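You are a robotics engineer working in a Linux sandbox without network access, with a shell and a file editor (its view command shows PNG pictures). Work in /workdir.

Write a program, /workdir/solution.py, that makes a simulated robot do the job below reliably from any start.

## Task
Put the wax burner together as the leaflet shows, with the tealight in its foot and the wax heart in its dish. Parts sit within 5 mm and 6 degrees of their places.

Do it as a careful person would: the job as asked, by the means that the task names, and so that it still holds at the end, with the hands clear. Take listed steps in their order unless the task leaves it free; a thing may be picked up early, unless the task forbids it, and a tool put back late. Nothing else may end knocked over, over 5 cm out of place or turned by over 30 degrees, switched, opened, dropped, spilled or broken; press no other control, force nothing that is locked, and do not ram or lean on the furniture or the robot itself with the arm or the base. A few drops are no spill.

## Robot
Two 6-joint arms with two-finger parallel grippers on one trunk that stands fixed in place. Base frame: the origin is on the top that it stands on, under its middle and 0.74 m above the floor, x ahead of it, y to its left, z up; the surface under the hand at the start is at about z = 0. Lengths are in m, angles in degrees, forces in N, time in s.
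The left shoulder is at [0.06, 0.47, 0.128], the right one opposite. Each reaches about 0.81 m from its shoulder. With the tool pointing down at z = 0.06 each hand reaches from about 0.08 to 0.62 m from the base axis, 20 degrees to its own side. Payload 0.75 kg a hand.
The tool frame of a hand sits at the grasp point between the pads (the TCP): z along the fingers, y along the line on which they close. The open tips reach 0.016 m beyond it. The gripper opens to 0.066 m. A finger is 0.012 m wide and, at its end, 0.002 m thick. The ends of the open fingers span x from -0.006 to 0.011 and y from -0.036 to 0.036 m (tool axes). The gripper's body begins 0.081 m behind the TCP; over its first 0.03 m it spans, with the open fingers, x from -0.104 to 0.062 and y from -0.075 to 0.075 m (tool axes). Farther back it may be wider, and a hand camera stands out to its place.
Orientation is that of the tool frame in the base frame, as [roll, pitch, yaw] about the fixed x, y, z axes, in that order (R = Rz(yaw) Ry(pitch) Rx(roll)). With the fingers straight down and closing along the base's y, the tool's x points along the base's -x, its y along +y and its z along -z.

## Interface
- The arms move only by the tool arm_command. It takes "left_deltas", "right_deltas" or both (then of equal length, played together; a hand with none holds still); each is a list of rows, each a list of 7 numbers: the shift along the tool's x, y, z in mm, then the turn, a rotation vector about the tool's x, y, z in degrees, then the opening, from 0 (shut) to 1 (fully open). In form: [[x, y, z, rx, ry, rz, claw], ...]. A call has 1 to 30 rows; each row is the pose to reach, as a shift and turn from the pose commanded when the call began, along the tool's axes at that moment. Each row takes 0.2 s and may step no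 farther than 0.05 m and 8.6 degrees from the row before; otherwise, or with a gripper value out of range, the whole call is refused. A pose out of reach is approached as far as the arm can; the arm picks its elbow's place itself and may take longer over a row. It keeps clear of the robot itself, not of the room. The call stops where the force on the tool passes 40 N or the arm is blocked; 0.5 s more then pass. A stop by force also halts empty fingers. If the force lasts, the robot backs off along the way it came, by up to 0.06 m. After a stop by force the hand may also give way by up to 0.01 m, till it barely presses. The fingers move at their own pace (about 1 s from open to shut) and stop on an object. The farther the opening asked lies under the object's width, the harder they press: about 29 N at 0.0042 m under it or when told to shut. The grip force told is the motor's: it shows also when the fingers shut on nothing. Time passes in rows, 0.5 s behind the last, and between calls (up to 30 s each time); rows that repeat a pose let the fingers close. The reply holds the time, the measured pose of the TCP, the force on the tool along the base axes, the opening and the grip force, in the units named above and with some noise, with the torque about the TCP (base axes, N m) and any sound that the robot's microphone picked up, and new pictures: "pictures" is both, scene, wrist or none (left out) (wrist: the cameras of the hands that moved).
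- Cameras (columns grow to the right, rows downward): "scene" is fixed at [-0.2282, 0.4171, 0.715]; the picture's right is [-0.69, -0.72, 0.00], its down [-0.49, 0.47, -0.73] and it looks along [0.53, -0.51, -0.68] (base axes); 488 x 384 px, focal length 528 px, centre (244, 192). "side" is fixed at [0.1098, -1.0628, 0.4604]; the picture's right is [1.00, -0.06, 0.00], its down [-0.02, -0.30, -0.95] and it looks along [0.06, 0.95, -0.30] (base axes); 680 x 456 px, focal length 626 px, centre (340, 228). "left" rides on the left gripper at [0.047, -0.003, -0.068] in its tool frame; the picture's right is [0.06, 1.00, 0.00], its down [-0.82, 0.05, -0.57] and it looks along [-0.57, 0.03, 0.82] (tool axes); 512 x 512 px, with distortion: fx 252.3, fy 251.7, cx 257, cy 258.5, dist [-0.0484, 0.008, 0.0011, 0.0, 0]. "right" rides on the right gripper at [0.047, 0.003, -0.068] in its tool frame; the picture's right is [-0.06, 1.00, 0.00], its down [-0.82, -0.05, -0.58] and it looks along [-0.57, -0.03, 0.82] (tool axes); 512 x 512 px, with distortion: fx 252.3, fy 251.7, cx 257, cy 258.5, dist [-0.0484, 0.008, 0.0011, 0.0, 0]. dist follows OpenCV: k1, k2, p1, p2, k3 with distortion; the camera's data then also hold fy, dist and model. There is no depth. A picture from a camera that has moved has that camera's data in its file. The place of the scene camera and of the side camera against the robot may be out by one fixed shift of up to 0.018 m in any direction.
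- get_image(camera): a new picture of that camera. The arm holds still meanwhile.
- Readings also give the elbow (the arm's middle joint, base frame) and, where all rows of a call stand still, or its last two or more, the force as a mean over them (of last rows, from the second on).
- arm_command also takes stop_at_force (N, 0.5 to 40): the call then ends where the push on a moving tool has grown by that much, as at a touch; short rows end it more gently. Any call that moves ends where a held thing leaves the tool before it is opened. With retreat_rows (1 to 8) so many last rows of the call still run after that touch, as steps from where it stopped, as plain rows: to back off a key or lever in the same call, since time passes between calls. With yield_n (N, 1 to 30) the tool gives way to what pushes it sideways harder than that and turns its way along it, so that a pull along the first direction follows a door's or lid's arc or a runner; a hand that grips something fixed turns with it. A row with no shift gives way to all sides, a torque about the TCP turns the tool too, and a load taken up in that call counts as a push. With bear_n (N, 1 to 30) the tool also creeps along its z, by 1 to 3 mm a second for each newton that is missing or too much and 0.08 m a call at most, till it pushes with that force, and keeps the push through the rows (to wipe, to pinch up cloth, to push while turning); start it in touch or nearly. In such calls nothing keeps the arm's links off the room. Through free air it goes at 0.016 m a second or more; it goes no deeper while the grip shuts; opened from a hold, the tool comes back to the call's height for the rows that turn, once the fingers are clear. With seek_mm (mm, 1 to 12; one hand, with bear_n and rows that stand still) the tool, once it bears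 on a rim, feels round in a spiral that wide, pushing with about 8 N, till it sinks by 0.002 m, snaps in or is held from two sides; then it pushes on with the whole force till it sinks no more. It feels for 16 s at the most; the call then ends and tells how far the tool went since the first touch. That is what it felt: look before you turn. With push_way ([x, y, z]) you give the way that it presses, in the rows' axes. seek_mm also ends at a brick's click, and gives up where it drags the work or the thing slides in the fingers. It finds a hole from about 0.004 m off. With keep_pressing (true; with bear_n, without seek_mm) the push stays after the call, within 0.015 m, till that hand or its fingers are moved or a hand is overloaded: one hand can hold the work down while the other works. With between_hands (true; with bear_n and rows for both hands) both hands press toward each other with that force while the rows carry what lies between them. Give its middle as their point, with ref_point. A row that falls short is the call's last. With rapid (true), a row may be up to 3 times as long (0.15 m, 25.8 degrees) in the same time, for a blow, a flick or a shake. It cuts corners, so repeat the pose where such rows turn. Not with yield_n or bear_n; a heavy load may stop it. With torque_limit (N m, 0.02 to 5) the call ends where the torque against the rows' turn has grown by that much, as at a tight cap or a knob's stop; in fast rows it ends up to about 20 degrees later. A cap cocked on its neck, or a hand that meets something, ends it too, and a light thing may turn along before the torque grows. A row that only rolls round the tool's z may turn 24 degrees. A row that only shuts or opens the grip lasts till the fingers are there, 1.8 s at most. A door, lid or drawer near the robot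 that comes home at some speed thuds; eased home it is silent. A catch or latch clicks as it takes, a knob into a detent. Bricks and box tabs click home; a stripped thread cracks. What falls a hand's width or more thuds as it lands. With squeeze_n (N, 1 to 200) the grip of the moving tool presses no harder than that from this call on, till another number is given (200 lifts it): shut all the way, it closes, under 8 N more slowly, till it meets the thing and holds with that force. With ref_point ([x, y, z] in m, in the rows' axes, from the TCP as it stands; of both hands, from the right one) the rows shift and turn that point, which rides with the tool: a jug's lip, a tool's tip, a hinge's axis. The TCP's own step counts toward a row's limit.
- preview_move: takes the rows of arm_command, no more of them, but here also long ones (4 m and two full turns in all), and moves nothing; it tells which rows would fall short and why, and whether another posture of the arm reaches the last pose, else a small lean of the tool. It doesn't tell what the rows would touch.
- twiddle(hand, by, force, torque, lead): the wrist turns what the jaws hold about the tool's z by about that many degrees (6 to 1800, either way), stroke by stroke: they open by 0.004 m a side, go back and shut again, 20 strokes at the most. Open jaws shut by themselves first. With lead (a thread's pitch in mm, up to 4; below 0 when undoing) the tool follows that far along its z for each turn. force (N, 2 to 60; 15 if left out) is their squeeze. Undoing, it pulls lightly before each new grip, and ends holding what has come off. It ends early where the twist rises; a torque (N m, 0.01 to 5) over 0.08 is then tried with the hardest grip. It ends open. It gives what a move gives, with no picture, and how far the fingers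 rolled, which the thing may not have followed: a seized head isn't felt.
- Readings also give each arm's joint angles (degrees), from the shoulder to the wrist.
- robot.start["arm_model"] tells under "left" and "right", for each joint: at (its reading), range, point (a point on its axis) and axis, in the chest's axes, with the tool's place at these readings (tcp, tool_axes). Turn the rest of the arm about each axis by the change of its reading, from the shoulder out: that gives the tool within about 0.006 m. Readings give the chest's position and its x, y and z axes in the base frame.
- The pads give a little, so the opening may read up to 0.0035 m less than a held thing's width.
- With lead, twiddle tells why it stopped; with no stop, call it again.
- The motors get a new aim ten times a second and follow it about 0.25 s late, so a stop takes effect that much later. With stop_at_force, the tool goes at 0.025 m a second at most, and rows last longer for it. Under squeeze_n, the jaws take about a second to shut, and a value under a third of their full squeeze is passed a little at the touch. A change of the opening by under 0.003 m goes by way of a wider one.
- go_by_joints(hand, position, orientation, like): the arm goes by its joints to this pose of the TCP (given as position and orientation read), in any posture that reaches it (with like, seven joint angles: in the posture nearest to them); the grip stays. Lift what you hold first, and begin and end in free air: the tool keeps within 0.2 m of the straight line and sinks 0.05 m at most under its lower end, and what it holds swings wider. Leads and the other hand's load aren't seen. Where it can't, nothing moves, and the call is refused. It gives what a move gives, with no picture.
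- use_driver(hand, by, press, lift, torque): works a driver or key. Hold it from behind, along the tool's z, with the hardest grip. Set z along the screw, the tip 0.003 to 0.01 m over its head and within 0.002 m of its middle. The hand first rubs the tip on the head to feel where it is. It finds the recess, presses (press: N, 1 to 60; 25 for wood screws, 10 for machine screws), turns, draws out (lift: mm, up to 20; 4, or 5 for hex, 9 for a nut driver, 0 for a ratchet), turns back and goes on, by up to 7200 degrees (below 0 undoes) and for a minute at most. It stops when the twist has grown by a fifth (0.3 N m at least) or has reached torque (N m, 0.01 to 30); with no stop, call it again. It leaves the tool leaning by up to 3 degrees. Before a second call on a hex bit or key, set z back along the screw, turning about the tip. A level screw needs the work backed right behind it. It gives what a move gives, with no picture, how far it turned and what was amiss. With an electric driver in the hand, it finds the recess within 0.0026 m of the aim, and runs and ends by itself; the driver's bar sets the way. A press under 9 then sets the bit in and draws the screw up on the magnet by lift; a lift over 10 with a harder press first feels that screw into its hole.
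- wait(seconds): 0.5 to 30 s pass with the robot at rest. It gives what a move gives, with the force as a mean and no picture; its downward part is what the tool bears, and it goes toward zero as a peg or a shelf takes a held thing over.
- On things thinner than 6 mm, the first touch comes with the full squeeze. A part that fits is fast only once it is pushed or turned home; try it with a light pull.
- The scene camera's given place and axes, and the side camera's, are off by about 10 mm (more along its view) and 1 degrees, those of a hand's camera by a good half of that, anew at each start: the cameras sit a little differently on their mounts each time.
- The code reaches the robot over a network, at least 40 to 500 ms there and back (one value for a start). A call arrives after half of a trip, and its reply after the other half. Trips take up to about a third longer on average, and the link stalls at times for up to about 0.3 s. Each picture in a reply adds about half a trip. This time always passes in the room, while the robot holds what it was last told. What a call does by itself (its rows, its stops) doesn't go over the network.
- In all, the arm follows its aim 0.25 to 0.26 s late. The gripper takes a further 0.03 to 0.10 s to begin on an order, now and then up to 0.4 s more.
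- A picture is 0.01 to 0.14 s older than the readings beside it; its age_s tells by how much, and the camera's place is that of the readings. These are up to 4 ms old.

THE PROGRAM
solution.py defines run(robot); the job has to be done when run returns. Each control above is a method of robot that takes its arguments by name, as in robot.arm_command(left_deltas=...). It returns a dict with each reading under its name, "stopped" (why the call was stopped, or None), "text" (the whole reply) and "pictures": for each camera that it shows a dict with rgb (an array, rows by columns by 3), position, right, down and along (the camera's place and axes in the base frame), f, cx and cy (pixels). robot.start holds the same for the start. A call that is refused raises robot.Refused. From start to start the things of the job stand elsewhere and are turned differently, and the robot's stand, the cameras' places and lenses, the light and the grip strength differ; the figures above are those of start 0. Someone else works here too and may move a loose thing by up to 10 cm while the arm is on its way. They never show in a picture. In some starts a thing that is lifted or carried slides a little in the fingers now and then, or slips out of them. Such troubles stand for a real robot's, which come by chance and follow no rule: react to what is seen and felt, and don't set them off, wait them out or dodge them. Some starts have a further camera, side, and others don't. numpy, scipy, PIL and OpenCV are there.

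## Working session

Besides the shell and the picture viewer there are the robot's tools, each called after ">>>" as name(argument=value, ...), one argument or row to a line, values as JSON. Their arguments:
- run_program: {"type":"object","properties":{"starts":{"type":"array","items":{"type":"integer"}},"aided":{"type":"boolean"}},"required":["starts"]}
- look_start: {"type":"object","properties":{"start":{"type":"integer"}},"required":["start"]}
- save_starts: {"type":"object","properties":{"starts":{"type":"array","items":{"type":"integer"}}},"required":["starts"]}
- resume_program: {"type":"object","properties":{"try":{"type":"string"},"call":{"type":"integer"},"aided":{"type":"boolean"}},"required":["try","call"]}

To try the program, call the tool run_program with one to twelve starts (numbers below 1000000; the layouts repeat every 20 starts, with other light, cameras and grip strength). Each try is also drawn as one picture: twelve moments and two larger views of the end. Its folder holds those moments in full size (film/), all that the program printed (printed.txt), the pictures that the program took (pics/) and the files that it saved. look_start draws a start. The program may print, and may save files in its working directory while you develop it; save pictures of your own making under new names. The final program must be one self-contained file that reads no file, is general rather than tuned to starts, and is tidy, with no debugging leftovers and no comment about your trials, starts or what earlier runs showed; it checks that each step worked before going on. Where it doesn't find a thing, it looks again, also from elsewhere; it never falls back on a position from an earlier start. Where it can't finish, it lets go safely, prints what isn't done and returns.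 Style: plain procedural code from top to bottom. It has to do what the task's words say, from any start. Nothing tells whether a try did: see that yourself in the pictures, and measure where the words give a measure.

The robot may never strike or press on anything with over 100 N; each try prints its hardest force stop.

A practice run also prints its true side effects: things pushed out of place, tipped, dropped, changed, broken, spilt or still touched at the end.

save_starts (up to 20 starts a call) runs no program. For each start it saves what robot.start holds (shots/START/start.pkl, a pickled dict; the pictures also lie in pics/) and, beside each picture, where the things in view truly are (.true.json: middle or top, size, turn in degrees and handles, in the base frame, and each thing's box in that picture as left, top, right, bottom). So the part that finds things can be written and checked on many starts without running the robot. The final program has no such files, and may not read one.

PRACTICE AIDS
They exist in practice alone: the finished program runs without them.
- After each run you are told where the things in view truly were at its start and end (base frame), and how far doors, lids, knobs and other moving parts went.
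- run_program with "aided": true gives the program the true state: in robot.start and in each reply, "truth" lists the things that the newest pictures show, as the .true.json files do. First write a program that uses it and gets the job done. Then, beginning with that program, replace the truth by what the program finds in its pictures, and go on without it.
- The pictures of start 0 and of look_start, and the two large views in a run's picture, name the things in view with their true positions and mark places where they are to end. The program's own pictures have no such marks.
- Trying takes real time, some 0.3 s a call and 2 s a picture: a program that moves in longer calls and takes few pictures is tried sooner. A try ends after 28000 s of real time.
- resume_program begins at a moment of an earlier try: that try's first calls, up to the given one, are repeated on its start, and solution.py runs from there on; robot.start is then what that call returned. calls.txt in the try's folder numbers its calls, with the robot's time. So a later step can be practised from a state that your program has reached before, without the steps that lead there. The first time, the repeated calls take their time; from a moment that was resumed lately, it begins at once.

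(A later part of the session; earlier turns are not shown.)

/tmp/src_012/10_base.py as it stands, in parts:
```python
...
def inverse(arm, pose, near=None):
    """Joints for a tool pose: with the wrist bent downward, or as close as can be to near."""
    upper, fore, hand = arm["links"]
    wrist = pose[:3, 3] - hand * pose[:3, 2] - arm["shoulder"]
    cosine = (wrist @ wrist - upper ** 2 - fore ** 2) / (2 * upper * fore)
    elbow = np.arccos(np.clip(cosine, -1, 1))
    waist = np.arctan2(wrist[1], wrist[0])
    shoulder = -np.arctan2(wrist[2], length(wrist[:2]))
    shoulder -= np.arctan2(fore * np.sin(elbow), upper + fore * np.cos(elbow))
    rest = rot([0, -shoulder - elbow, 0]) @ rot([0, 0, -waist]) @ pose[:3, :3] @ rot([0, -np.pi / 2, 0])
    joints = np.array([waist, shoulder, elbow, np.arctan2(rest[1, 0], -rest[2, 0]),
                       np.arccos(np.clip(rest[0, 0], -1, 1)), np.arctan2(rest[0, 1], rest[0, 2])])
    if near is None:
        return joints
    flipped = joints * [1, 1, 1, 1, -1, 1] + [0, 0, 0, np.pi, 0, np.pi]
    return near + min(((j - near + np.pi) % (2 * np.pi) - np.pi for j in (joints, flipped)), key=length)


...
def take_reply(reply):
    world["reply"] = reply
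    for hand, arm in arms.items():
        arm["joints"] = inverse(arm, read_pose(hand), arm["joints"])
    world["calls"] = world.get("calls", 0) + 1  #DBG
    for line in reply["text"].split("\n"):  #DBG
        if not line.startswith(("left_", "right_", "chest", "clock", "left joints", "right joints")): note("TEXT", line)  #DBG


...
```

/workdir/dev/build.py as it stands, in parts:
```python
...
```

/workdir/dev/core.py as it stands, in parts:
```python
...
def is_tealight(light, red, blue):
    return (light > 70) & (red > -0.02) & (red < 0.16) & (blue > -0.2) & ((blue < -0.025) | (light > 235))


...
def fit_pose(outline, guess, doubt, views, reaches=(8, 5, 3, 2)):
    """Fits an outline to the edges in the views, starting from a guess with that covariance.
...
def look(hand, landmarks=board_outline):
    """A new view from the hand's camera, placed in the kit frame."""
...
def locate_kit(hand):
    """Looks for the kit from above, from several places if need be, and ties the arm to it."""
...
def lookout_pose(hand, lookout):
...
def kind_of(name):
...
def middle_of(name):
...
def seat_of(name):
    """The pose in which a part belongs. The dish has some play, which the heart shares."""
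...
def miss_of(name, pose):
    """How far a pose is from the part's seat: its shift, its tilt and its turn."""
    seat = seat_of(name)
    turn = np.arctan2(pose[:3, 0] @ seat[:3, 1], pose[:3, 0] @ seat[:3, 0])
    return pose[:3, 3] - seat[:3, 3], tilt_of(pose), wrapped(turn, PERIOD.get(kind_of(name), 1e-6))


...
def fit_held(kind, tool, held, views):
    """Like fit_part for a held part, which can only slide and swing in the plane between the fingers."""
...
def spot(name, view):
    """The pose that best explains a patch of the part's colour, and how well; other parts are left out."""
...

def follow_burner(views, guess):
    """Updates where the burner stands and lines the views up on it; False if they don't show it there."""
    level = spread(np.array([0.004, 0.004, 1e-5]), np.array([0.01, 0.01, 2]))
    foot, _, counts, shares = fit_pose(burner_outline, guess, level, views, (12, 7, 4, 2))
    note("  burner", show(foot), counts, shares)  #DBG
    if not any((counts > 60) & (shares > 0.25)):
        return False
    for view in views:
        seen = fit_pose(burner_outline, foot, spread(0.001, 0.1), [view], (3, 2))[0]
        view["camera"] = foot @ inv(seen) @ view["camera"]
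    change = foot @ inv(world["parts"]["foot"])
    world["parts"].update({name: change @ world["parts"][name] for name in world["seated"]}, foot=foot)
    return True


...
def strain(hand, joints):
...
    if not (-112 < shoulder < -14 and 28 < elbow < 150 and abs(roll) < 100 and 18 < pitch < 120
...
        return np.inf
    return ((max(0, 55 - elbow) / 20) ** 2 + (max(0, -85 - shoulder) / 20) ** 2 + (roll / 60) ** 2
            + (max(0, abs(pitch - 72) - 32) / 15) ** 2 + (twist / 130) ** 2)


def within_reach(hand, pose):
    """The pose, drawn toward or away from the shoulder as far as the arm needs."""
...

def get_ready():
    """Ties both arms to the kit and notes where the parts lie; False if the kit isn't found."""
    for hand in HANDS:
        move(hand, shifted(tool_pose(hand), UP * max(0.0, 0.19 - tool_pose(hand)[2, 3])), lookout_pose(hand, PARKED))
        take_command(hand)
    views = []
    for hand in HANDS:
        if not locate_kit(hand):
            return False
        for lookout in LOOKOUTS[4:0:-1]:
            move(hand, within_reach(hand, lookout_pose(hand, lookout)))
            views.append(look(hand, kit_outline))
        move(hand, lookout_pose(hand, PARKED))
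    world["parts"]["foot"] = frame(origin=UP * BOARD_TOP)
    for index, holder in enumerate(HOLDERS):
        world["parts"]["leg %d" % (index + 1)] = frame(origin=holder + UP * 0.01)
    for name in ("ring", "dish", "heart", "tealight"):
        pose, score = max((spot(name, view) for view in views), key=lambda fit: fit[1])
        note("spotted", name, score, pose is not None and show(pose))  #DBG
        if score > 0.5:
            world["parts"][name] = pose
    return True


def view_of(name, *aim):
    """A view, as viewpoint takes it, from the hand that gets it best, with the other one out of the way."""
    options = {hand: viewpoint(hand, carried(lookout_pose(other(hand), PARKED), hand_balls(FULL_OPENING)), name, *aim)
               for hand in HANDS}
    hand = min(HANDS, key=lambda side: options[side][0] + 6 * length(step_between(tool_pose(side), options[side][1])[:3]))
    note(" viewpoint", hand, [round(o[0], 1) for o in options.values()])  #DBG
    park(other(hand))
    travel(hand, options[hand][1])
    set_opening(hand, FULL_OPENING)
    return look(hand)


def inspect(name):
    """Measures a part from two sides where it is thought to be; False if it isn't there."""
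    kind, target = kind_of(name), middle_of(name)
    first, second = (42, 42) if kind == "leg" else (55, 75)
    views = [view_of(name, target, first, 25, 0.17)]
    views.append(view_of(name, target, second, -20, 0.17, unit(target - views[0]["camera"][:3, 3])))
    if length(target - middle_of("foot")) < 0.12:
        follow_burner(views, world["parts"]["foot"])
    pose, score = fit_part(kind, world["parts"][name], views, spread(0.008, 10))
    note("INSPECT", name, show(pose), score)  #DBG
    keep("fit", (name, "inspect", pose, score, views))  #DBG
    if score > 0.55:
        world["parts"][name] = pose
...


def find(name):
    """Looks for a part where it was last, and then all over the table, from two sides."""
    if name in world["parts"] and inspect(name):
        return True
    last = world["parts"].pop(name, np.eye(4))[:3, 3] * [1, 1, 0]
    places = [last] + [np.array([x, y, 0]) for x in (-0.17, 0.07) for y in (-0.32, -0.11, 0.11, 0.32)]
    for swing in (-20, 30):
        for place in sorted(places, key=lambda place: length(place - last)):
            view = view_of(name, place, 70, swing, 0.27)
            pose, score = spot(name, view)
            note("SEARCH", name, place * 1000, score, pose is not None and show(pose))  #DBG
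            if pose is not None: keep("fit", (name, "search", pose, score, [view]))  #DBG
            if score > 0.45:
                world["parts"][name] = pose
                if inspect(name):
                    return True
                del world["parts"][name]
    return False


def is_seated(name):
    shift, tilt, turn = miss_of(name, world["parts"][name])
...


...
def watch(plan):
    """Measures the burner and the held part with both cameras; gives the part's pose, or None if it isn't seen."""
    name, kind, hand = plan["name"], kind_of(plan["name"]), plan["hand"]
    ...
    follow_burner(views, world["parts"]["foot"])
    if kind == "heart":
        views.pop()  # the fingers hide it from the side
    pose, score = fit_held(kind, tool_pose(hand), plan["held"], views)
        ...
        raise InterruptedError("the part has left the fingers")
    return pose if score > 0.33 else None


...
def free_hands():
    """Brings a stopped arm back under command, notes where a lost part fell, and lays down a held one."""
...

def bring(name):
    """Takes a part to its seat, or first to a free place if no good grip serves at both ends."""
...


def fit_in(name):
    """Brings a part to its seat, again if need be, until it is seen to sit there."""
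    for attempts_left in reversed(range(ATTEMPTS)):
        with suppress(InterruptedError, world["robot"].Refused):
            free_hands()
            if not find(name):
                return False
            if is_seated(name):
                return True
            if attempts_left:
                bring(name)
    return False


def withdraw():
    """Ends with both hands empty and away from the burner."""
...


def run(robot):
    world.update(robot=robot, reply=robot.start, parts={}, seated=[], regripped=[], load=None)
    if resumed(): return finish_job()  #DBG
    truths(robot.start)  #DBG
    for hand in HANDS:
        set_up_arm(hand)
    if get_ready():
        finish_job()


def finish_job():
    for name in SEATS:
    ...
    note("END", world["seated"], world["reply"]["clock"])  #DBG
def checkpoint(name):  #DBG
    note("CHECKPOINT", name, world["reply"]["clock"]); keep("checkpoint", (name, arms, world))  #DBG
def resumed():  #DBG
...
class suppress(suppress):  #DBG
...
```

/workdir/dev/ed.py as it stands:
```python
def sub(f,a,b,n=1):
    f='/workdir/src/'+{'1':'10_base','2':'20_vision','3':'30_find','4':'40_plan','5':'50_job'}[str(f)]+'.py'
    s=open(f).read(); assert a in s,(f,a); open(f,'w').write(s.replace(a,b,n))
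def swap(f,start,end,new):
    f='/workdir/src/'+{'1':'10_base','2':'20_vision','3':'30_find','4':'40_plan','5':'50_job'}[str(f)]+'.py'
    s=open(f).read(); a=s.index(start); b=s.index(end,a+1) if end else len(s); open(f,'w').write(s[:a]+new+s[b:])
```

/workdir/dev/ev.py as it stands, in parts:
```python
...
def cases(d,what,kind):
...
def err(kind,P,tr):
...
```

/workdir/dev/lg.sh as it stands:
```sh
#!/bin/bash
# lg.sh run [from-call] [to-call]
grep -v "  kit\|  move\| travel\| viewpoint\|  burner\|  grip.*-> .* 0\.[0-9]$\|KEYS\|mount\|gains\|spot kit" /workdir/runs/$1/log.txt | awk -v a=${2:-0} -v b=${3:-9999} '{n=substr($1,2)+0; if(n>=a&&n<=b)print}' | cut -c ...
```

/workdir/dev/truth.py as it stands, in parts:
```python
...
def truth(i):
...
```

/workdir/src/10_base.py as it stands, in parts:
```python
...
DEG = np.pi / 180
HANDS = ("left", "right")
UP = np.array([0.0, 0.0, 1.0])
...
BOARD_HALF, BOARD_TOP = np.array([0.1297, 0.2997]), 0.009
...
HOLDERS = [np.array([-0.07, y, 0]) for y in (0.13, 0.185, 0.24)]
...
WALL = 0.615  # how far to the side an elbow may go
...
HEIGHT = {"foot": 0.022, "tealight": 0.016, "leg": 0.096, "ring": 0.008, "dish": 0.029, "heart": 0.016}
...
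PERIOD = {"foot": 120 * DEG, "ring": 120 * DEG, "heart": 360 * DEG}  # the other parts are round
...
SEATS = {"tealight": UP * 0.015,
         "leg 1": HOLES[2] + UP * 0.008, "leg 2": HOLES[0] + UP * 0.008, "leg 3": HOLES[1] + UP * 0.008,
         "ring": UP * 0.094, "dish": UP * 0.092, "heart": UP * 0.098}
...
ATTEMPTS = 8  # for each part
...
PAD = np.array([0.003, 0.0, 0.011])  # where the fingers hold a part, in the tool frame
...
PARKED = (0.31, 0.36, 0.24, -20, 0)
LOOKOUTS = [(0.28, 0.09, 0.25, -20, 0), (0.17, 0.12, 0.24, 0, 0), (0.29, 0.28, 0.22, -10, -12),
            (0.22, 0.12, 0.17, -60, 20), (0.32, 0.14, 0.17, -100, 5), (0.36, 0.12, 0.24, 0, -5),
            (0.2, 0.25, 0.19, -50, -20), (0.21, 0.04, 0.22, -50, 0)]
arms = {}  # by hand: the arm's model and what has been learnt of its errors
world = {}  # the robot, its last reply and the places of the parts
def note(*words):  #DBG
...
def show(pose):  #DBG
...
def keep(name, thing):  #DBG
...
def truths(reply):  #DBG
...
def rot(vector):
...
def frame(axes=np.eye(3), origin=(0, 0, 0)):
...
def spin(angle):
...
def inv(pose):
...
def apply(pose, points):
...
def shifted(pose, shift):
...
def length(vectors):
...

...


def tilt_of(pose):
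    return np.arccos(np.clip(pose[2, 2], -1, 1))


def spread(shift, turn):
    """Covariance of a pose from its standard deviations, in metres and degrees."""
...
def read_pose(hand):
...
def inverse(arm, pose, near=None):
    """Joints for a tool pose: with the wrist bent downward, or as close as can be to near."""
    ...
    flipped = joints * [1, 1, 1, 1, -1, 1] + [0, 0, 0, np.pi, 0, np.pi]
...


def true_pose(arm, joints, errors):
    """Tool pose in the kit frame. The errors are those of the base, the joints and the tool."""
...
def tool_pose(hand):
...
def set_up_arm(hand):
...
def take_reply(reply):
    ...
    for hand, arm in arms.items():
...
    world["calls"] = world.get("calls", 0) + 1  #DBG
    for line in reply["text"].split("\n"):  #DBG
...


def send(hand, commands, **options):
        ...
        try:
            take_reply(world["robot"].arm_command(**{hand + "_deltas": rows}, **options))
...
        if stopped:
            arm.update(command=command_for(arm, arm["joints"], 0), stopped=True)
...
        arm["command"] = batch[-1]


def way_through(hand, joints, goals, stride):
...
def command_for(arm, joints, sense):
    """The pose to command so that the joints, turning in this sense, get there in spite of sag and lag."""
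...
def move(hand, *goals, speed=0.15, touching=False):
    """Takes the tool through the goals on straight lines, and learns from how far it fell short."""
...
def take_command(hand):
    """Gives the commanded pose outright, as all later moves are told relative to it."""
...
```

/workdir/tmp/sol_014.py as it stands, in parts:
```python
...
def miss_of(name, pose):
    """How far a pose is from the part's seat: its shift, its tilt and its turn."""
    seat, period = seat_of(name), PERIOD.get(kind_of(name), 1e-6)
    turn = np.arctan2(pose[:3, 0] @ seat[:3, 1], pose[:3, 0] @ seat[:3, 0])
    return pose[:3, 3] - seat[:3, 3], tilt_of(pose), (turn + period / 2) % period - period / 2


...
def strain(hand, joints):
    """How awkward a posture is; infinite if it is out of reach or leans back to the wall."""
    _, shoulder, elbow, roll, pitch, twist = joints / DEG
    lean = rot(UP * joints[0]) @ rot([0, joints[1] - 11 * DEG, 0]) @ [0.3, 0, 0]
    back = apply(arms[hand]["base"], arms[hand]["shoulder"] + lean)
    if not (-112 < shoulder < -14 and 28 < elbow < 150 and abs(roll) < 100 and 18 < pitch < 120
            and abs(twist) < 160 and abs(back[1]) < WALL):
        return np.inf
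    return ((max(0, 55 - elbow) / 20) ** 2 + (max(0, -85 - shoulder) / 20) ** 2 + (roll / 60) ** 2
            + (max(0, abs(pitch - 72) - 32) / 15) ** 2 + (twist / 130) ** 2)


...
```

```bash
cd /workdir/dev && export OMP_NUM_THREADS=1 && grep -n "def take_reply" -A4 ../src/10_base.py && python3 - <<'E'
from ed import *
sub(1,'''        arm["joints"] = inverse(arm, read_pose(hand), arm["joints"])
''','''        arm["joints"] = wrapped(inverse(arm, read_pose(hand), arm["joints"]))
''')
sub(1,'''    return near + min(((j - near + np.pi) % (2 * np.pi) - np.pi for j in (joints, flipped)), key=length)
''','''    return near + min(wrapped(joints - near), wrapped(flipped - near), key=length)
''')
sub(1,'''def tilt_of(pose):''','''def wrapped(angle, period=2 * np.pi):
    return (angle + period / 2) % period - period / 2


def tilt_of(pose):''')
sub(3,'''    seat, period = seat_of(name), PERIOD.get(kind_of(name), 1e-6)
''','''    seat = seat_of(name)
''')
sub(3,"tilt_of(pose), (turn + period / 2) % period - period / 2","tilt_of(pose), wrapped(turn, PERIOD.get(kind_of(name), 1e-6))")
sub(1,'''        take_reply(world["robot"].arm_command(**{hand + "_deltas": rows}, **options))
        if world["reply"]["stopped"]:
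            arm.update(command=command_for(arm, arm["joints"], 0), stopped=True)
            raise InterruptedError(world["reply"]["stopped"])
        arm["command"] = batch[-1]
''','''        try:
            take_reply(world["robot"].arm_command(**{hand + "_deltas": rows}, **options))
            stopped = world["reply"]["stopped"] or "out of reach" in world["reply"]["text"]
        except world["robot"].Refused:
            stopped = True
        if stopped:
            arm.update(command=command_for(arm, arm["joints"], 0), stopped=True)
            raise InterruptedError("the %s arm has stopped short" % hand)
        arm["command"] = batch[-1]
''')
sub(4,'''    """How awkward a posture is; infinite if it is out of reach or leans back to the wall."""
    _, shoulder, elbow, roll, pitch, twist = joints / DEG
    lean = rot(UP * joints[0]) @ rot([0, joints[1] - 11 * DEG, 0]) @ [0.3, 0, 0]
    back = apply(arms[hand]["base"], arms[hand]["shoulder"] + lean)
    if not (-112 < shoulder < -14 and 28 < elbow < 150 and abs(roll) < 100 and 18 < pitch < 120
            and abs(twist) < 160 and abs(back[1]) < WALL):
        return np.inf
''','''    """How awkward a posture is; infinite if it is out of reach, leans back to the wall or grazes the post."""
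    arm, (_, shoulder, elbow, roll, pitch, twist) = arms[hand], joints / DEG
    waist = frame(rot(UP * joints[0]), arm["shoulder"])
    back = apply(arm["base"] @ waist, rot([0, joints[1] - 11 * DEG, 0]) @ [0.3, 0, 0])
    post = inv(waist)[:2, 3]
    post[0] = max(0, post[0] - arm["links"][:2] @ np.cos(np.cumsum(joints[1:3])))
    if not (-112 < shoulder < -14 and 28 < elbow < 150 and abs(roll) < 100 and 18 < pitch < 120
            and abs(twist) < 160 and abs(back[1]) < WALL and length(post) > 0.09):
        return np.inf
''')
E
python3 build.py && (python3 pl.py 0 1 2 3 4 5 6 7 8 9 > ../tmp/a.txt & python3 pl.py 10 11 12 13 14 15 16 17 18 19 > ../tmp/b.txt; wait; cat ../tmp/a.txt ../tmp/b.txt | sed 's/<[^>]*>//g; s/leg:[^ ]* //g')
```

```text
251:def take_reply(reply):
252-    world["reply"] = reply
253-    for hand, arm in arms.items():
254-        arm["joints"] = inverse(arm, read_pose(hand), arm["joints"])
255-    world["calls"] = world.get("calls", 0) + 1  #DBG
0 tea:r2.6/10 rin:l0.1/0 dis:r0.4/6 hea:r1.9/20 2.2s
1 tea:l2.3/0 rin:l0.1/0 dis:r0.3/6 hea:r2.1/0 2.2s
2 tea:l2.3/0 rin:l0.1/0 dis:r0.6/12 hea:r3.3/20 2.7s
3 tea:r2.6/0 rin:l0.1/0 dis:r0.3/6 hea:r1.4/10 2.2s
4 tea:r2.3/0 rin:l0.2/10 dis:r0.2/6 [7.5 via 5.6 [ -20. -140.]] hea:r2.3/0 3.1s
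5 tea:r2.4/0 rin:l0.1/0 dis:r0.3/6 hea:r1.3/10 3.2s
6 tea:l3.4/10 rin:l0.1/0 dis:r0.3/6 hea:r1.8/10 2.4s
7 tea:l4.5/15 rin:l0.7/20 dis:r0.2/6 hea:r1.3/0 2.5s
8 tea:r4.7/15 rin:l0.1/10 dis:r0.2/6 hea:r1.1/10 2.1s
9 tea:r2.3/0 rin:l0.2/10 dis:r0.2/6 [inf via 2.3 [-190.  140.]] hea:l1.0/10 2.5s
10 tea:l2.7/10 rin:l0.1/0 dis:r0.7/12 hea:r2.3/20 2.5s
11 tea:l2.7/0 rin:l0.2/10 dis:r0.2/6 hea:r1.3/10 2.4s
12 tea:r2.3/0 rin:l0.2/10 dis:r0.2/6 hea:r1.5/0 2.3s
13 tea:l2.3/0 rin:l0.2/0 dis:r1.0/12 hea:l1.2/10 2.2s
14 tea:r2.7/10 rin:l0.2/10 dis:r0.5/12 hea:l4.8/30 2.1s
15 tea:r2.3/0 rin:l0.1/10 dis:r0.2/6 hea:r3.4/15 2.2s
16 tea:r2.6/10 rin:l0.1/0 dis:r0.4/6 [6.8 via 2.9 [-190.  140.]] hea:l0.8/0 2.4s
17 tea:l2.3/0 rin:l0.2/10 dis:r0.5/12 hea:r4.7/30 2.2s
18 tea:r2.3/0 rin:l2.0/10 dis:r0.2/6 hea:r2.9/15 3.0s
19 tea:r2.8/0 rin:l0.2/10 dis:r0.2/6 [8.6 via 7.2 [-190.  140.]] hea:l1.0/10 2.4s
```

```bash
cd /workdir && grep -h "tealight" runs/013_start4/log.txt | cut -c1-130 | head -12; echo; for d in runs/014_start* runs/013_start7 runs/013_start12; do grep -h WATCH $d/log.txt | python3 -c "
import sys,re
import numpy as np
for l in sys.stdin:
    m=re.search(r'WATCH (\w+).*score ([\d.]+) slid \((.*)\|(.*)\)',l); a=np.array(m[3].split(),float); b=np.array(m[4].split(),float)
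    if np.linalg.norm(a)>3.5 or np.linalg.norm(b)>5 or float(m[2])<.55: print('$d'[5:],l[:5],m[1],m[2],a,b)
"; done
```

```text
[0]    TRUE white tealight [  12 -126   17] yaw 89.0 tilt 0
[28] spotted tealight 1.0 (12.0 -129.9 6.6 | -1.3 -0.7 -0.0)
[28] CHECKPOINT tealight 86.0
[28]  viewpoint right tealight 0.11
[30]  viewpoint right tealight 0.02
[32] INSPECT tealight (12.1 -126.8 9.2 | -1.3 -0.6 -0.0) 0.96
[32] PLAN tealight right 2.32 grip (3.0 0.0 22.5 | -180.0 0.0 180.0) take (13.3 -123.7 31.7 | 178.7 0.6 120.0) put (1.5 2.6 46.5 |
[42]  viewpoint left tealight 2.79
[44]    TRUE white tealight [-1 -1 57] yaw 89.0 tilt 2
[45]   WATCH tealight [-1.17  0.27 24.83] 4.05 0.0 score 0.68 slid (-0.3 0.7 0.3 | 4.1 -0.6 -0.0) w 36.7
[48]    TRUE white tealight [ 0  0 33] yaw 89.0 tilt 3
[49]   WATCH tealight [-0.68 -1.66  1.82] 6.18 0.0 score 0.73 slid (-0.7 -1.7 0.5 | -5.5 3.3 -0.0) w 36.7

014_start14 [205] dish 0.7 [-2.9 -0.7 -5.1] [ 0.2  1.5 -0. ]
014_start16 [292] heart 0.92 [-0.4 -1.3  1.3] [-3.7  3.1 -3.3]
014_start17 [47]  tealight 0.43 [ 0.5 -0.5 -0.3] [-3.2 -1.8  0. ]
014_start17 [51]  tealight 0.31 [-0.2 -0.1 -0.2] [ 1.7  0.5 -0. ]
014_start18 [181] ring 0.5 [-0.  -0.4  0.2] [-1.  -0.   0.4]
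014_start18 [214] dish 0.7 [1.9 2.7 1.3] [1.2 1.4 0. ]
014_start18 [245] heart 0.92 [0.9 0.9 0.7] [ 1.7 -4.2 -5.6]
014_start19 [51]  tealight 0.85 [-0.8 -2.   1.1] [-6.   2.7  0. ]
014_start4 [69]  tealight 0.72 [0.4 1.7 0.5] [ 5.  -1.2 -0. ]
014_start9 [51]  tealight 0.95 [-0.5 -1.5  1.4] [-5.   1.6 -0. ]
014_start9 [262] heart 0.47 [0.4 0.5 1.1] [0.6 0.  0.9]
013_start7 [56]  tealight 0.77 [0.4 0.7 0.4] [ 3.1 -4.   0. ]
013_start7 [152] leg 0.53 [ 0.2 -0.7  0.4] [-0.8 -0.2 -0. ]
013_start7 [181] ring 0.54 [-0.3  0.2 -0.1] [-0.5  0.3  0. ]
013_start7 [248] heart 0.32 [ 2.3  1.8 -2.1] [ 4.  -7.3  0.5]
013_start7 [251] heart 0.53 [-0.4  0.   0.7] [-0.8  1.3 -1.4]
013_start7 [255] heart 0.29 [ 3.2  2.  -3.2] [ 3.9 -9.2  1.2]
013_start7 [262] heart 0.3 [ 3.8  2.5 -3.5] [  6.5 -10.6   1.9]
013_start7 [265] heart 0.53 [-0.  -0.1 -0.2] [ 0.9 -0.1  1.1]
013_start7 [269] heart 0.44 [ 0.5 -0.1 -0.5] [-1.2 -2.8 -1.1]
013_start7 [272] heart 0.52 [0.2 0.1 0. ] [-0.1 -0.4 -0.4]
013_start7 [276] heart 0.31 [ 3.5  3.1 -4.7] [ 4.6 -6.2  0.8]
013_start7 [279] heart 0.48 [-0.5 -0.  -0.3] [0.1 3.3 0.8]
013_start7 [283] heart 0.38 [ 2.3  3.6 -3.6] [-2.1  1.  -4.2]
013_start7 [286] heart 0.48 [ 0.4  0.1 -0.2] [-0.1 -1.2 -0.5]
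013_start7 [290] heart 0.31 [ 1.9  4.2 -4.2] [-1.4  2.8 -4.6]
013_start7 [293] heart 0.49 [ 0.3  0.3 -0.3] [-0.3 -0.6 -0.6]
013_start7 [297] heart 0.31 [ 1.7  3.6 -3.5] [ 0.5  2.4 -1.7]
013_start7 [324] heart 0.42 [-1.4 -1.1 -0.7] [ 2.   0.4 -1.3]
013_start7 [328] heart 0.34 [ 1.1  1.7 -2.1] [-1.7  0.3 -2.6]
013_start7 [331] heart 0.51 [-1.   0.1  0.7] [-1.9  1.6 -5.1]
013_start7 [335] heart 0.31 [ 0.7  1.1 -1.3] [-3.3  1.8 -0.4]
013_start7 [356] heart 0.46 [ 0.5  0.9 -0.3] [-0.6  3.2 -0.4]
013_start7 [360] heart 0.36 [ 1.5  2.4 -2.3] [-1.2  0.7 -2.9]
013_start7 [363] heart 0.42 [-0.1  0.2 -0. ] [1.4 1.4 1.1]
013_start7 [367] heart 0.38 [ 1.5  2.4 -2.2] [-2.6  1.4 -4.3]
013_start7 [370] heart 0.39 [-0.3  0.4 -0.1] [ 0.2  1.7 -0.4]
013_start7 [374] heart 0.3 [ 1.5  1.2 -1.4] [-1.5 -1.5 -2.6]
013_start7 [401] heart 0.44 [ 0.7  1.3 -0.5] [-0.5 -2.4 -3.6]
013_start7 [408] heart 0.47 [1.1 0.7 0.1] [ 1.6 -3.1 -2.4]
013_start7 [415] heart 0.47 [ 0.7  0.7 -0.2] [ 1.3 -3.2 -2.8]
013_start7 [422] heart 0.43 [ 0.7  1.5 -0.7] [ 2.2 -3.1 -5.1]
013_start7 [429] heart 0.43 [ 1.1  0.9 -0.1] [ 1.8 -3.8 -3.3]
013_start7 [436] heart 0.45 [ 1.   1.2 -0.4] [ 2.2 -4.2 -4. ]
013_start7 [443] heart 0.45 [ 1.   1.  -0.1] [ 2.2 -3.6 -3.8]
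013_start7 [450] heart 0.43 [ 0.7  1.  -0.5] [-0.5 -1.9 -2.9]
013_start12 [51]  tealight 0.75 [-1.1 -1.8  1.2] [-5.8  4.3  0. ]
013_start12 [82]  leg 0.47 [ 0.7 -3.   2.4] [-3.9 -1.  -0. ]
013_start12 [111] leg 0.61 [-1.1  1.9 -4.6] [ 2.   0.6 -0. ]
013_start12 [115] leg 0.54 [ 1.5 -2.1  1.7] [-4.5 -2.1 -0. ]
013_start12 [174] ring 0.53 [-0.4 -0.5  0.1] [-0.7  0.5 -0.4]
013_start12 [248] heart 0.47 [0.9 0.5 0. ] [-0.1 -4.2 -0.2]
013_start12 [255] heart 0.47 [0.6 0.1 0.1] [-1.1 -3.6  1.2]
```

```bash
cd /workdir/dev && export OMP_NUM_THREADS=1 && cat fits.py | head -40; W=140 ./lg.sh 014_start17 28 62; python3 fits.py 014_start17 30 62 4 300
```

```text
# usage: fits.py run lo hi [cols size] [name filter]
from ov import *
d=sys.argv[1]; lo,hi=int(sys.argv[2]),int(sys.argv[3]); cols,S=(int(sys.argv[4]),int(sys.argv[5])) if len(sys.argv)>4 else (5,320); flt=sys.argv[6] if len(sys.argv)>6 else None
ims=[]
for c,n,t in load(d):
    if n=='fit' and lo<=c<=hi and (t[0]!='foot' if flt is None else flt in t[0]+' '+t[1]):
        for v in t[4]:
            im=overlay(full(v,d),kind_of(t[0]),t[2],S,1.7); cv2.putText(im,'%s %.2f'%(t[1],t[3]),(4,30),0,.5,(0,0,255)); ims.append(im)
print(len(ims)); tile(ims[:30],'../tmp/t.png',cols,S)
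[29] spotted ring 0.98 (55.3 185.9 17.4 | 0.9 -0.5 31.0)
[29] spotted dish 1.0 (25.1 -165.4 7.6 | 1.4 -0.2 0.0)
[29] spotted heart 1.0 (-96.1 10.6 5.9 | 1.8 -3.1 -3.2)
[29] spotted tealight 1.0 (105.4 45.1 9.2 | 1.2 1.8 -0.0)
[29] CHECKPOINT tealight 90.9
[33] INSPECT tealight (105.6 43.6 8.4 | 0.7 1.0 -0.0) 0.94
[33] PLAN tealight left 2.38 grip (3.0 0.0 22.5 | -180.0 0.0 180.0) take (106.8 40.5 30.9 | -179.3 -1.0 -105.0) put (1.2 -3.7 46.5 | -180.0 
[36]   approach (105.7 43.6 8.7 | 0.7 1.0 -75.0) 0.85 miss [  1.73   0.98 -45.71]
[38]   approach (105.9 43.4 8.9 | 0.8 1.1 -75.0) 0.77 miss [  1.56   0.47 -18.63]
[40]   approach (105.7 43.7 9.5 | 0.7 1.0 -75.0) 0.75 miss [0.92 0.7  0.47]
[41]   grip left 0.0 -> 36.9 17.7
[46]    TRUE white tealight [-1 -1 56] yaw -105.0 tilt 1
[47]    TRUE white tealight [-1 -1 57] yaw -105.0 tilt 1
[47]   WATCH tealight [ 0.08 -1.96 24.37] 3.32 0.0 score 0.43 slid (0.5 -0.5 -0.3 | -3.2 -1.8 0.0) w 36.5
[50]    TRUE white tealight [ 0  0 34] yaw -104.0 tilt 2
[50]    TRUE green wax dish [  24 -167   24] yaw -81.0 tilt 0
[51]   WATCH tealight [ 0.26 -0.61  1.56] 1.5 0.0 score 0.31 slid (-0.2 -0.1 -0.2 | 1.7 0.5 -0.0) w 36.5
[51]   PECK tealight 0 True felt [ 0.46 -0.55  1.74] gap -1.02
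[58]    TRUE white tealight [ 0  0 32] yaw -105.0 tilt 0
[60] INSPECT tealight (-0.2 1.5 23.8 | 1.1 1.5 -59.6) 0.95
[60] SEATED? tealight [-0.13  1.06 -0.17] 1.82 -0.0
[60] CHECKPOINT leg 1 176.5
11
```

View /workdir/tmp/t.png

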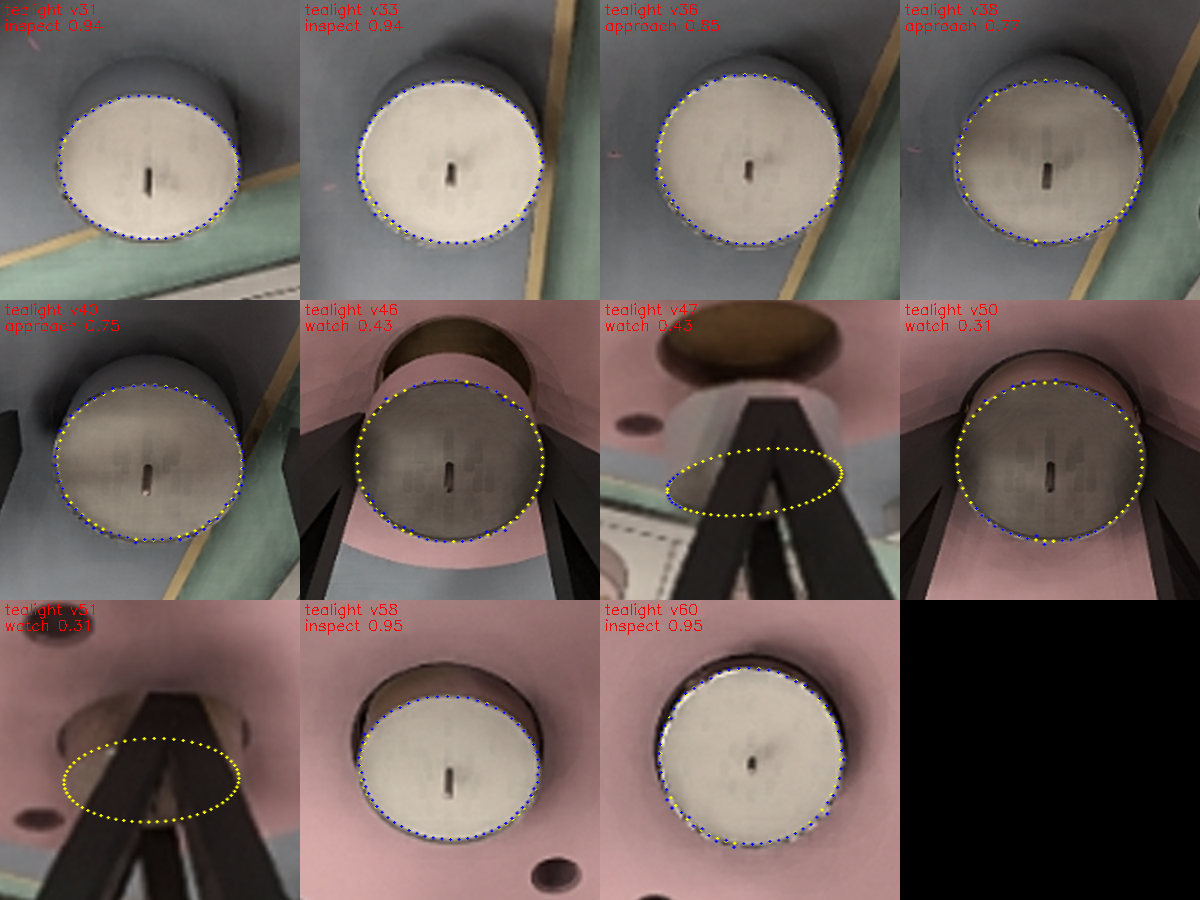

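```bash
cd /workdir/dev && export OMP_NUM_THREADS=1 && cat ev.py && python3 - <<'E'
from ed import *
sub(2,"return (light > 70) & (red > -0.02) & (red < 0.16) & (blue > -0.2)","return (light > 40) & (red > -0.02) & (red < 0.16) & (blue > -0.2)")
sub(5,'''    if kind == "heart":
        views.pop()  # the fingers hide it from the side''','''    if kind in ("tealight", "heart"):
        views.pop()  # the fingers hide these from the side''')
E
python3 build.py
```

```text
# ev.py what kind runs... : refit saved views, compare with TRUE lines
from ov import *; import re
W={'tealight':.0368,'leg':.0088,'ring':.021,'dish':.0035,'heart':.0305}
def trues(d):
    T=[]
    for l in open(rdir(d)+'log.txt'):
        m=re.match(r'\[(\d+)\] +TRUE (.*) \[(.*)\] yaw (\S+) tilt (\S+)',l)
        if m: T.append((int(m[1]),m[2].split()[-1],np.array(m[3].split(),float)/1000,float(m[4])+90,float(m[5])))
    return T
def cases(d,what,kind):
    T=trues(d); K=load(d); A={t[0]['id']:t[1] for c,n,t in K if n=='view'}
    for c,n,t in K:
        if n=='fit' and t[1]==what and kind_of(t[0])==kind:
            mid=apply(t[2],UP*HEIGHT[kind]/2); tr=[x for x in T if x[0]<=c and x[1]==kind and length(x[2]-mid)<.02]
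            if tr: yield c,t,[dict(full(v,d),arm=A[v['id']]) for v in t[4]],tr[-1]
def err(kind,P,tr):
    yaw=(np.arctan2(P[1,0],P[0,0])/DEG-tr[3]+60)%120-60 if kind in PERIOD else 0
    return np.r_[(apply(P,UP*HEIGHT[kind]/2)-tr[2])*1000,tilt_of(P)/DEG-tr[4],yaw]
def masked(views,kind,P):
    h=int(np.argmin([length(v['camera'][:3,3]-P[:3,3]) for v in views])); o=dict(views[1-h]); tool=views[h]['camera']@inv(views[h]['arm']['mount'])
    hid=np.zeros((512,512),np.uint8)
    for s in(1,-1): cv2.fillPoly(hid,[cv2.convexHull(np.round(project(o,apply(tool,finger_balls(s,W[kind])[:,:3]))).astype(np.int32))],1)
    o['clear']=o['clear']&(cv2.dilate(hid,np.ones((7,7),np.uint8))==0)
    return [views[h],o],tool
if __name__=='__main__':
    what,kinds=sys.argv[1],sys.argv[2].split(','); rng=np.random.default_rng(0)
    for kind in kinds:
        R={}
        for d in sys.argv[3:]:
            for c,t,views,tr in cases(d,what,kind):
                g=frame(rot(UP*np.arctan2(t[2][1,0],t[2][0,0])),tr[2]-UP*HEIGHT[kind]/2) if tr[4]<8 else t[2]
                g=nudged(g,rng.normal(size=6)*np.r_[[.001]*3,[1*DEG]*3])
                V={'old':(t[2],t[3])}
                if what=='watch':
                    m,tool=masked(views,kind,t[2])
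                    V['mask']=fit_part(kind,g,m); V['own']=fit_part(kind,g,m[:1]); V['own2']=fit_part(kind,g,m[:1],spread(.004,.5))
                else: V['new']=fit_part(kind,g,views,spread(.008,10))
                for k,(P,s) in V.items(): R.setdefault((k,'low' if what=='watch' and tr[2][2]-HEIGHT[kind]/2<.009+SEATS[t[0]][2]+.01 else 'high'),[]).append(np.r_[err(kind,P,tr),s])
        for k in sorted(R,key=lambda k:k[::-1]):
            e=np.array(R[k]); print(kind,*k,len(e),'rms',np.sqrt((e[:,:5]**2).mean(0)).round(1),'max',abs(e[:,:5]).max(0).round(1),'score',e[:,5].min().round(2),e[:,5].mean().round(2))
```

```bash
cd /workdir/dev && export OMP_NUM_THREADS=1 && cat > ew.py <<'E'
# ew.py kinds runs...: fit_held on saved watch views from a perturbed guess, vs truth
from ev import *
rng=np.random.default_rng(0)
for kind in sys.argv[1].split(','):
    R={}
    for d in sys.argv[2:]:
        for c,t,views,tr in cases(d,'watch',kind):
            a=views[0]['arm']; tool=true_pose(a,a['joints'],a['errors'])
            P=frame(rot(UP*np.arctan2(t[2][1,0],t[2][0,0])),tr[2]-UP*HEIGHT[kind]/2)
            held=inv(tool)@P
            low='low' if tr[2][2]-HEIGHT[kind]/2<.009+SEATS[t[0]][2]+.01 else 'high'
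            for k,s in (('near',.15),('slid',1)):
                slip=frame(rot([0,rng.normal()*8*s*DEG,0]),PAD+rng.normal(size=3)*[.003,0,.004]*s)@frame(origin=-PAD)
                Q,sc=fit_held(kind,tool,slip@held,views[:1] if kind in('tealight','heart') else views)
                R.setdefault((k,low),[]).append(np.r_[err(kind,Q,tr),sc])
    for k in sorted(R):
        e=np.array(R[k]); print(kind,*k,len(e),'rms',np.sqrt((e[:,:5]**2).mean(0)).round(1),'max',abs(e[:,:5]).max(0).round(1),'score',e[:,5].min().round(2),e[:,5].mean().round(2))
E
R=$(cd ../runs; ls -d 014_*); python3 ew.py tealight,leg $R > ../tmp/a.txt & python3 ew.py ring,dish,heart $R > ../tmp/b.txt; wait; cat ../tmp/a.txt ../tmp/b.txt
```

```text
tealight near high 11 rms [0.7 1.  1.4 1.5 0. ] max [1.3 1.6 2.1 3.2 0. ] score 0.74 0.89
tealight near low 11 rms [0.6 0.9 0.7 2.2 0. ] max [1.5 2.1 1.5 4.  0. ] score 0.78 0.9
tealight slid high 11 rms [0.7 0.9 1.5 1.6 0. ] max [1.2 1.4 2.9 2.9 0. ] score 0.79 0.87
tealight slid low 11 rms [0.5 0.6 1.1 1.9 0. ] max [0.9 1.2 1.9 2.9 0. ] score 0.73 0.89
leg near high 24 rms [0.4 0.4 0.9 0.5 0. ] max [0.9 0.8 1.4 1.  0. ] score 0.87 0.92
leg near low 24 rms [0.4 0.5 0.8 0.6 0. ] max [0.9 1.2 2.  1.4 0. ] score 0.87 0.92
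leg slid high 24 rms [0.4 0.6 1.1 0.8 0. ] max [1.  1.3 2.1 2.3 0. ] score 0.76 0.9
leg slid low 24 rms [0.5 0.5 2.2 1.5 0. ] max [0.9 1.2 6.9 3.8 0. ] score 0.71 0.89
ring near high 8 rms [0.3 0.5 0.4 1.3 0.7] max [0.8 0.9 0.7 1.5 1.3] score 0.5 0.62
ring near low 8 rms [0.2 0.4 0.2 0.7 0.5] max [0.3 0.8 0.4 0.9 1. ] score 0.58 0.67
ring slid high 8 rms [0.4 0.4 0.4 1.2 0.7] max [0.9 1.  0.7 1.5 1.3] score 0.48 0.61
ring slid low 8 rms [0.2 0.4 0.2 0.8 0.5] max [0.3 0.8 0.4 1.2 1. ] score 0.58 0.67
dish near high 8 rms [0.4 0.5 0.8 0.3 0. ] max [0.6 1.1 1.3 0.6 0. ] score 0.64 0.68
dish near low 8 rms [0.5 0.4 0.4 0.4 0. ] max [0.7 0.8 0.5 0.7 0. ] score 0.64 0.72
dish slid high 8 rms [0.5 0.5 0.8 0.2 0. ] max [0.8 1.1 1.3 0.6 0. ] score 0.62 0.67
dish slid low 8 rms [0.5 0.4 0.4 0.5 0. ] max [0.6 0.8 0.7 0.7 0. ] score 0.63 0.73
heart near high 7 rms [0.7 0.5 1.1 1.6 0.9] max [1.  0.7 2.6 3.2 1.4] score 0.76 0.86
heart near low 7 rms [1.4 0.6 1.3 1.  0.8] max [2.3 1.  2.1 2.4 1.7] score 0.45 0.69
heart slid high 7 rms [0.7 0.5 1.1 1.6 0.9] max [1.  0.8 2.6 3.3 1.7] score 0.73 0.84
heart slid low 7 rms [1.9 0.6 1.4 0.9 0.9] max [3.1 1.  3.2 1.9 2.2] score 0.45 0.68
```

```bash
cd /workdir/dev && export OMP_NUM_THREADS=1 && python3 - <<'E'
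from ed import *
swap(3,"def follow_burner",None,'''def follow_burner(views):
    """Updates where the burner stands and lines the views up on it; False if they don't show it there."""
    last = world["parts"]["foot"]
    guess = shifted(spin(np.arctan2(last[1, 0], last[0, 0])), [*last[:2, 3], BOARD_TOP])
    level = spread(np.array([0.004, 0.004, 1e-5]), np.array([0.01, 0.01, 2]))
    foot, _, counts, shares = fit_pose(burner_outline, guess, level, views, (12, 7, 4, 2))
    note("  burner", show(foot), counts, shares)  #DBG
    if not any((counts > 60) & (shares > 0.25)):
        return False
    for view in views:
        seen = fit_pose(burner_outline, foot, spread(0.001, 0.1), [view], (3, 2))[0]
        view["camera"] = foot @ inv(seen) @ view["camera"]
    world["parts"].update({name: foot @ inv(guess) @ world["parts"][name] for name in world["seated"]}, foot=foot)
    return True


''')
sub(5,'''    if length(target - middle_of("foot")) < 0.12:
        follow_burner(views, world["parts"]["foot"])
''','''    with_burner = length(target - middle_of("foot")) < 0.12 and follow_burner(views)
    if name == "foot":
        return with_burner
''')
swap(5,"def find(name):","def is_seated",'''def find(name):
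    """Looks for a part where it was last, and then all over the table, from two sides."""
    if name in world["parts"] and inspect(name):
        return True
    last = world["parts"].get(name, np.eye(4))
    places = [last[:3, 3] * [1, 1, 0]] + [np.array([x, y, 0]) for x in (-0.17, 0.07) for y in (-0.32, -0.11, 0.11, 0.32)]
    for swing in (-20, 30):
        for place in sorted(places, key=lambda place: length(place - places[0])):
            view = view_of(name, place, 70, swing, 0.27)
            pose, score = spot(name, view)
            note("SEARCH", name, place * 1000, score, pose is not None and show(pose))  #DBG
            if pose is not None: keep("fit", (name, "search", pose, score, [view]))  #DBG
            if score > 0.45:
                world["parts"][name] = pose
                if inspect(name):
                    return True
                world["parts"][name] = last
    return False


''')
sub(5,'''    follow_burner(views, world["parts"]["foot"])
    if kind in''','''    with_burner = follow_burner(views)
    if kind in''')
sub(5,"    return pose if score > 0.33 else None","    return pose if with_burner and score > 0.33 else None")
sub(5,"gives the part's pose, or None if it isn't seen.","gives the part's pose, or None if one isn't seen.")
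swap(5,"def fit_in(name):","def withdraw",'''def fit_in(name):
    """Brings a part to its seat, again if need be, until it is seen to sit there."""
    for attempt in range(ATTEMPTS + 1):
        with suppress(InterruptedError, world["robot"].Refused):
            free_hands()
            if not find(name):
                return False
            if is_seated(name):
                return True
            if attempt == 0 or (attempt < ATTEMPTS and find("foot")):
                bring(name)
    return False


''')
swap(5,"def get_ready","def view_of",'''def survey():
    """Ties both arms to the kit and notes where the parts lie; False if the kit isn't found."""
    for hand in HANDS:
        move(hand, shifted(tool_pose(hand), UP * max(0.0, 0.19 - tool_pose(hand)[2, 3])), lookout_pose(hand, PARKED))
        take_command(hand)
    for hand in HANDS:
        if not (arms[hand]["located"] or locate_kit(hand)):
            return False
        move(hand, lookout_pose(hand, PARKED))
    views = []
    for hand in HANDS:
        for lookout in LOOKOUTS[4:0:-1]:
            move(hand, within_reach(hand, lookout_pose(hand, lookout)))
            views.append(look(hand, kit_outline))
        move(hand, lookout_pose(hand, PARKED))
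    world["parts"]["foot"] = frame(origin=UP * BOARD_TOP)
    for index, holder in enumerate(HOLDERS):
        world["parts"]["leg %d" % (index + 1)] = frame(origin=holder + UP * 0.01)
    for name in ("ring", "dish", "heart", "tealight"):
        pose, score = max((spot(name, view) for view in views), key=lambda fit: fit[1])
        note("spotted", name, score, pose is not None and show(pose))  #DBG
        if score > 0.5:
            world["parts"][name] = pose
    return True


''')
sub(5,'''def bring(name):''','''def get_ready():
    """Surveys the table, again if an arm stops on its way."""
    for _ in range(ATTEMPTS):
        with suppress(InterruptedError, world["robot"].Refused):
            free_hands()
            return survey()
    return False


def bring(name):''')
swap(5,"def run(robot):","def checkpoint",'''def run(robot):
    world.update(robot=robot, reply=robot.start, parts={}, seated=[], regripped=[], load=None)
    if resumed(): return assemble()  #DBG
    truths(robot.start)  #DBG
    for hand in HANDS:
        set_up_arm(hand)
    if get_ready():
        assemble()
    missing = [name for name in SEATS if name not in world["seated"]]
    print("Not put in place: " + ", ".join(missing) if missing else "The wax burner is put together.")
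''')
sub(5,'''def run(robot):''','''def assemble():
    for name in SEATS:
        if name in world["seated"]: continue  #DBG
        checkpoint(name)  #DBG
        if not fit_in(name):
            break
        world["seated"].append(name)
    withdraw()
    note("END", world["seated"], world["reply"]["clock"])  #DBG


def run(robot):''')
E
python3 build.py
cat > sum.sh <<'E'
#!/bin/bash
for d in /workdir/runs/$1_*; do echo -n "${d##*_}: "; grep -E "PLAN|PECK|SEARCH|STOP|UNFIT|NOT SEEN|TEXT" $d/log.txt | awk '{printf "%s ", ($2=="PLAN"? "|"$3 : ($2=="PECK"? "." : ($2=="kit"? "nokit" : $2 $1)))}'; echo; done
E
chmod +x sum.sh; ./sum.sh 014 | cut -c1-200
```

```text
start1: |tealight . |leg . |leg . |leg . |ring . |dish . |heart nokit nokit nokit . 
start14: |tealight . |leg . |leg . |leg . |ring . nokit |dish nokit nokit nokit . nokit |heart TEXT[228] TEXT[229] STOP[230] STOP[230] STOP[230] STOP[230] STOP[230] STOP[230] STOP[230] STOP[230] STOP[
start16: |tealight SEARCH[44] SEARCH[46] SEARCH[48] |tealight nokit . nokit nokit . nokit nokit . |leg . |leg . |leg . |ring . |dish . |heart |heart nokit . 
start17: |tealight . |leg . |leg . |leg . |ring . |dish nokit . nokit |heart |heart |heart . 
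start18: |tealight nokit . |leg . |leg . |leg . |ring nokit nokit . |dish nokit nokit nokit . |heart . 
start19: |tealight nokit nokit nokit . |leg . |leg nokit . |leg . |ring . |dish . |heart |heart nokit . 
start4: |tealight SEARCH[45] |tealight . . |leg . |leg . |leg . |ring . |dish . |heart |heart nokit . 
start9: |tealight nokit . |leg . |leg . |leg . |ring . |dish nokit . |heart |heart . 
```

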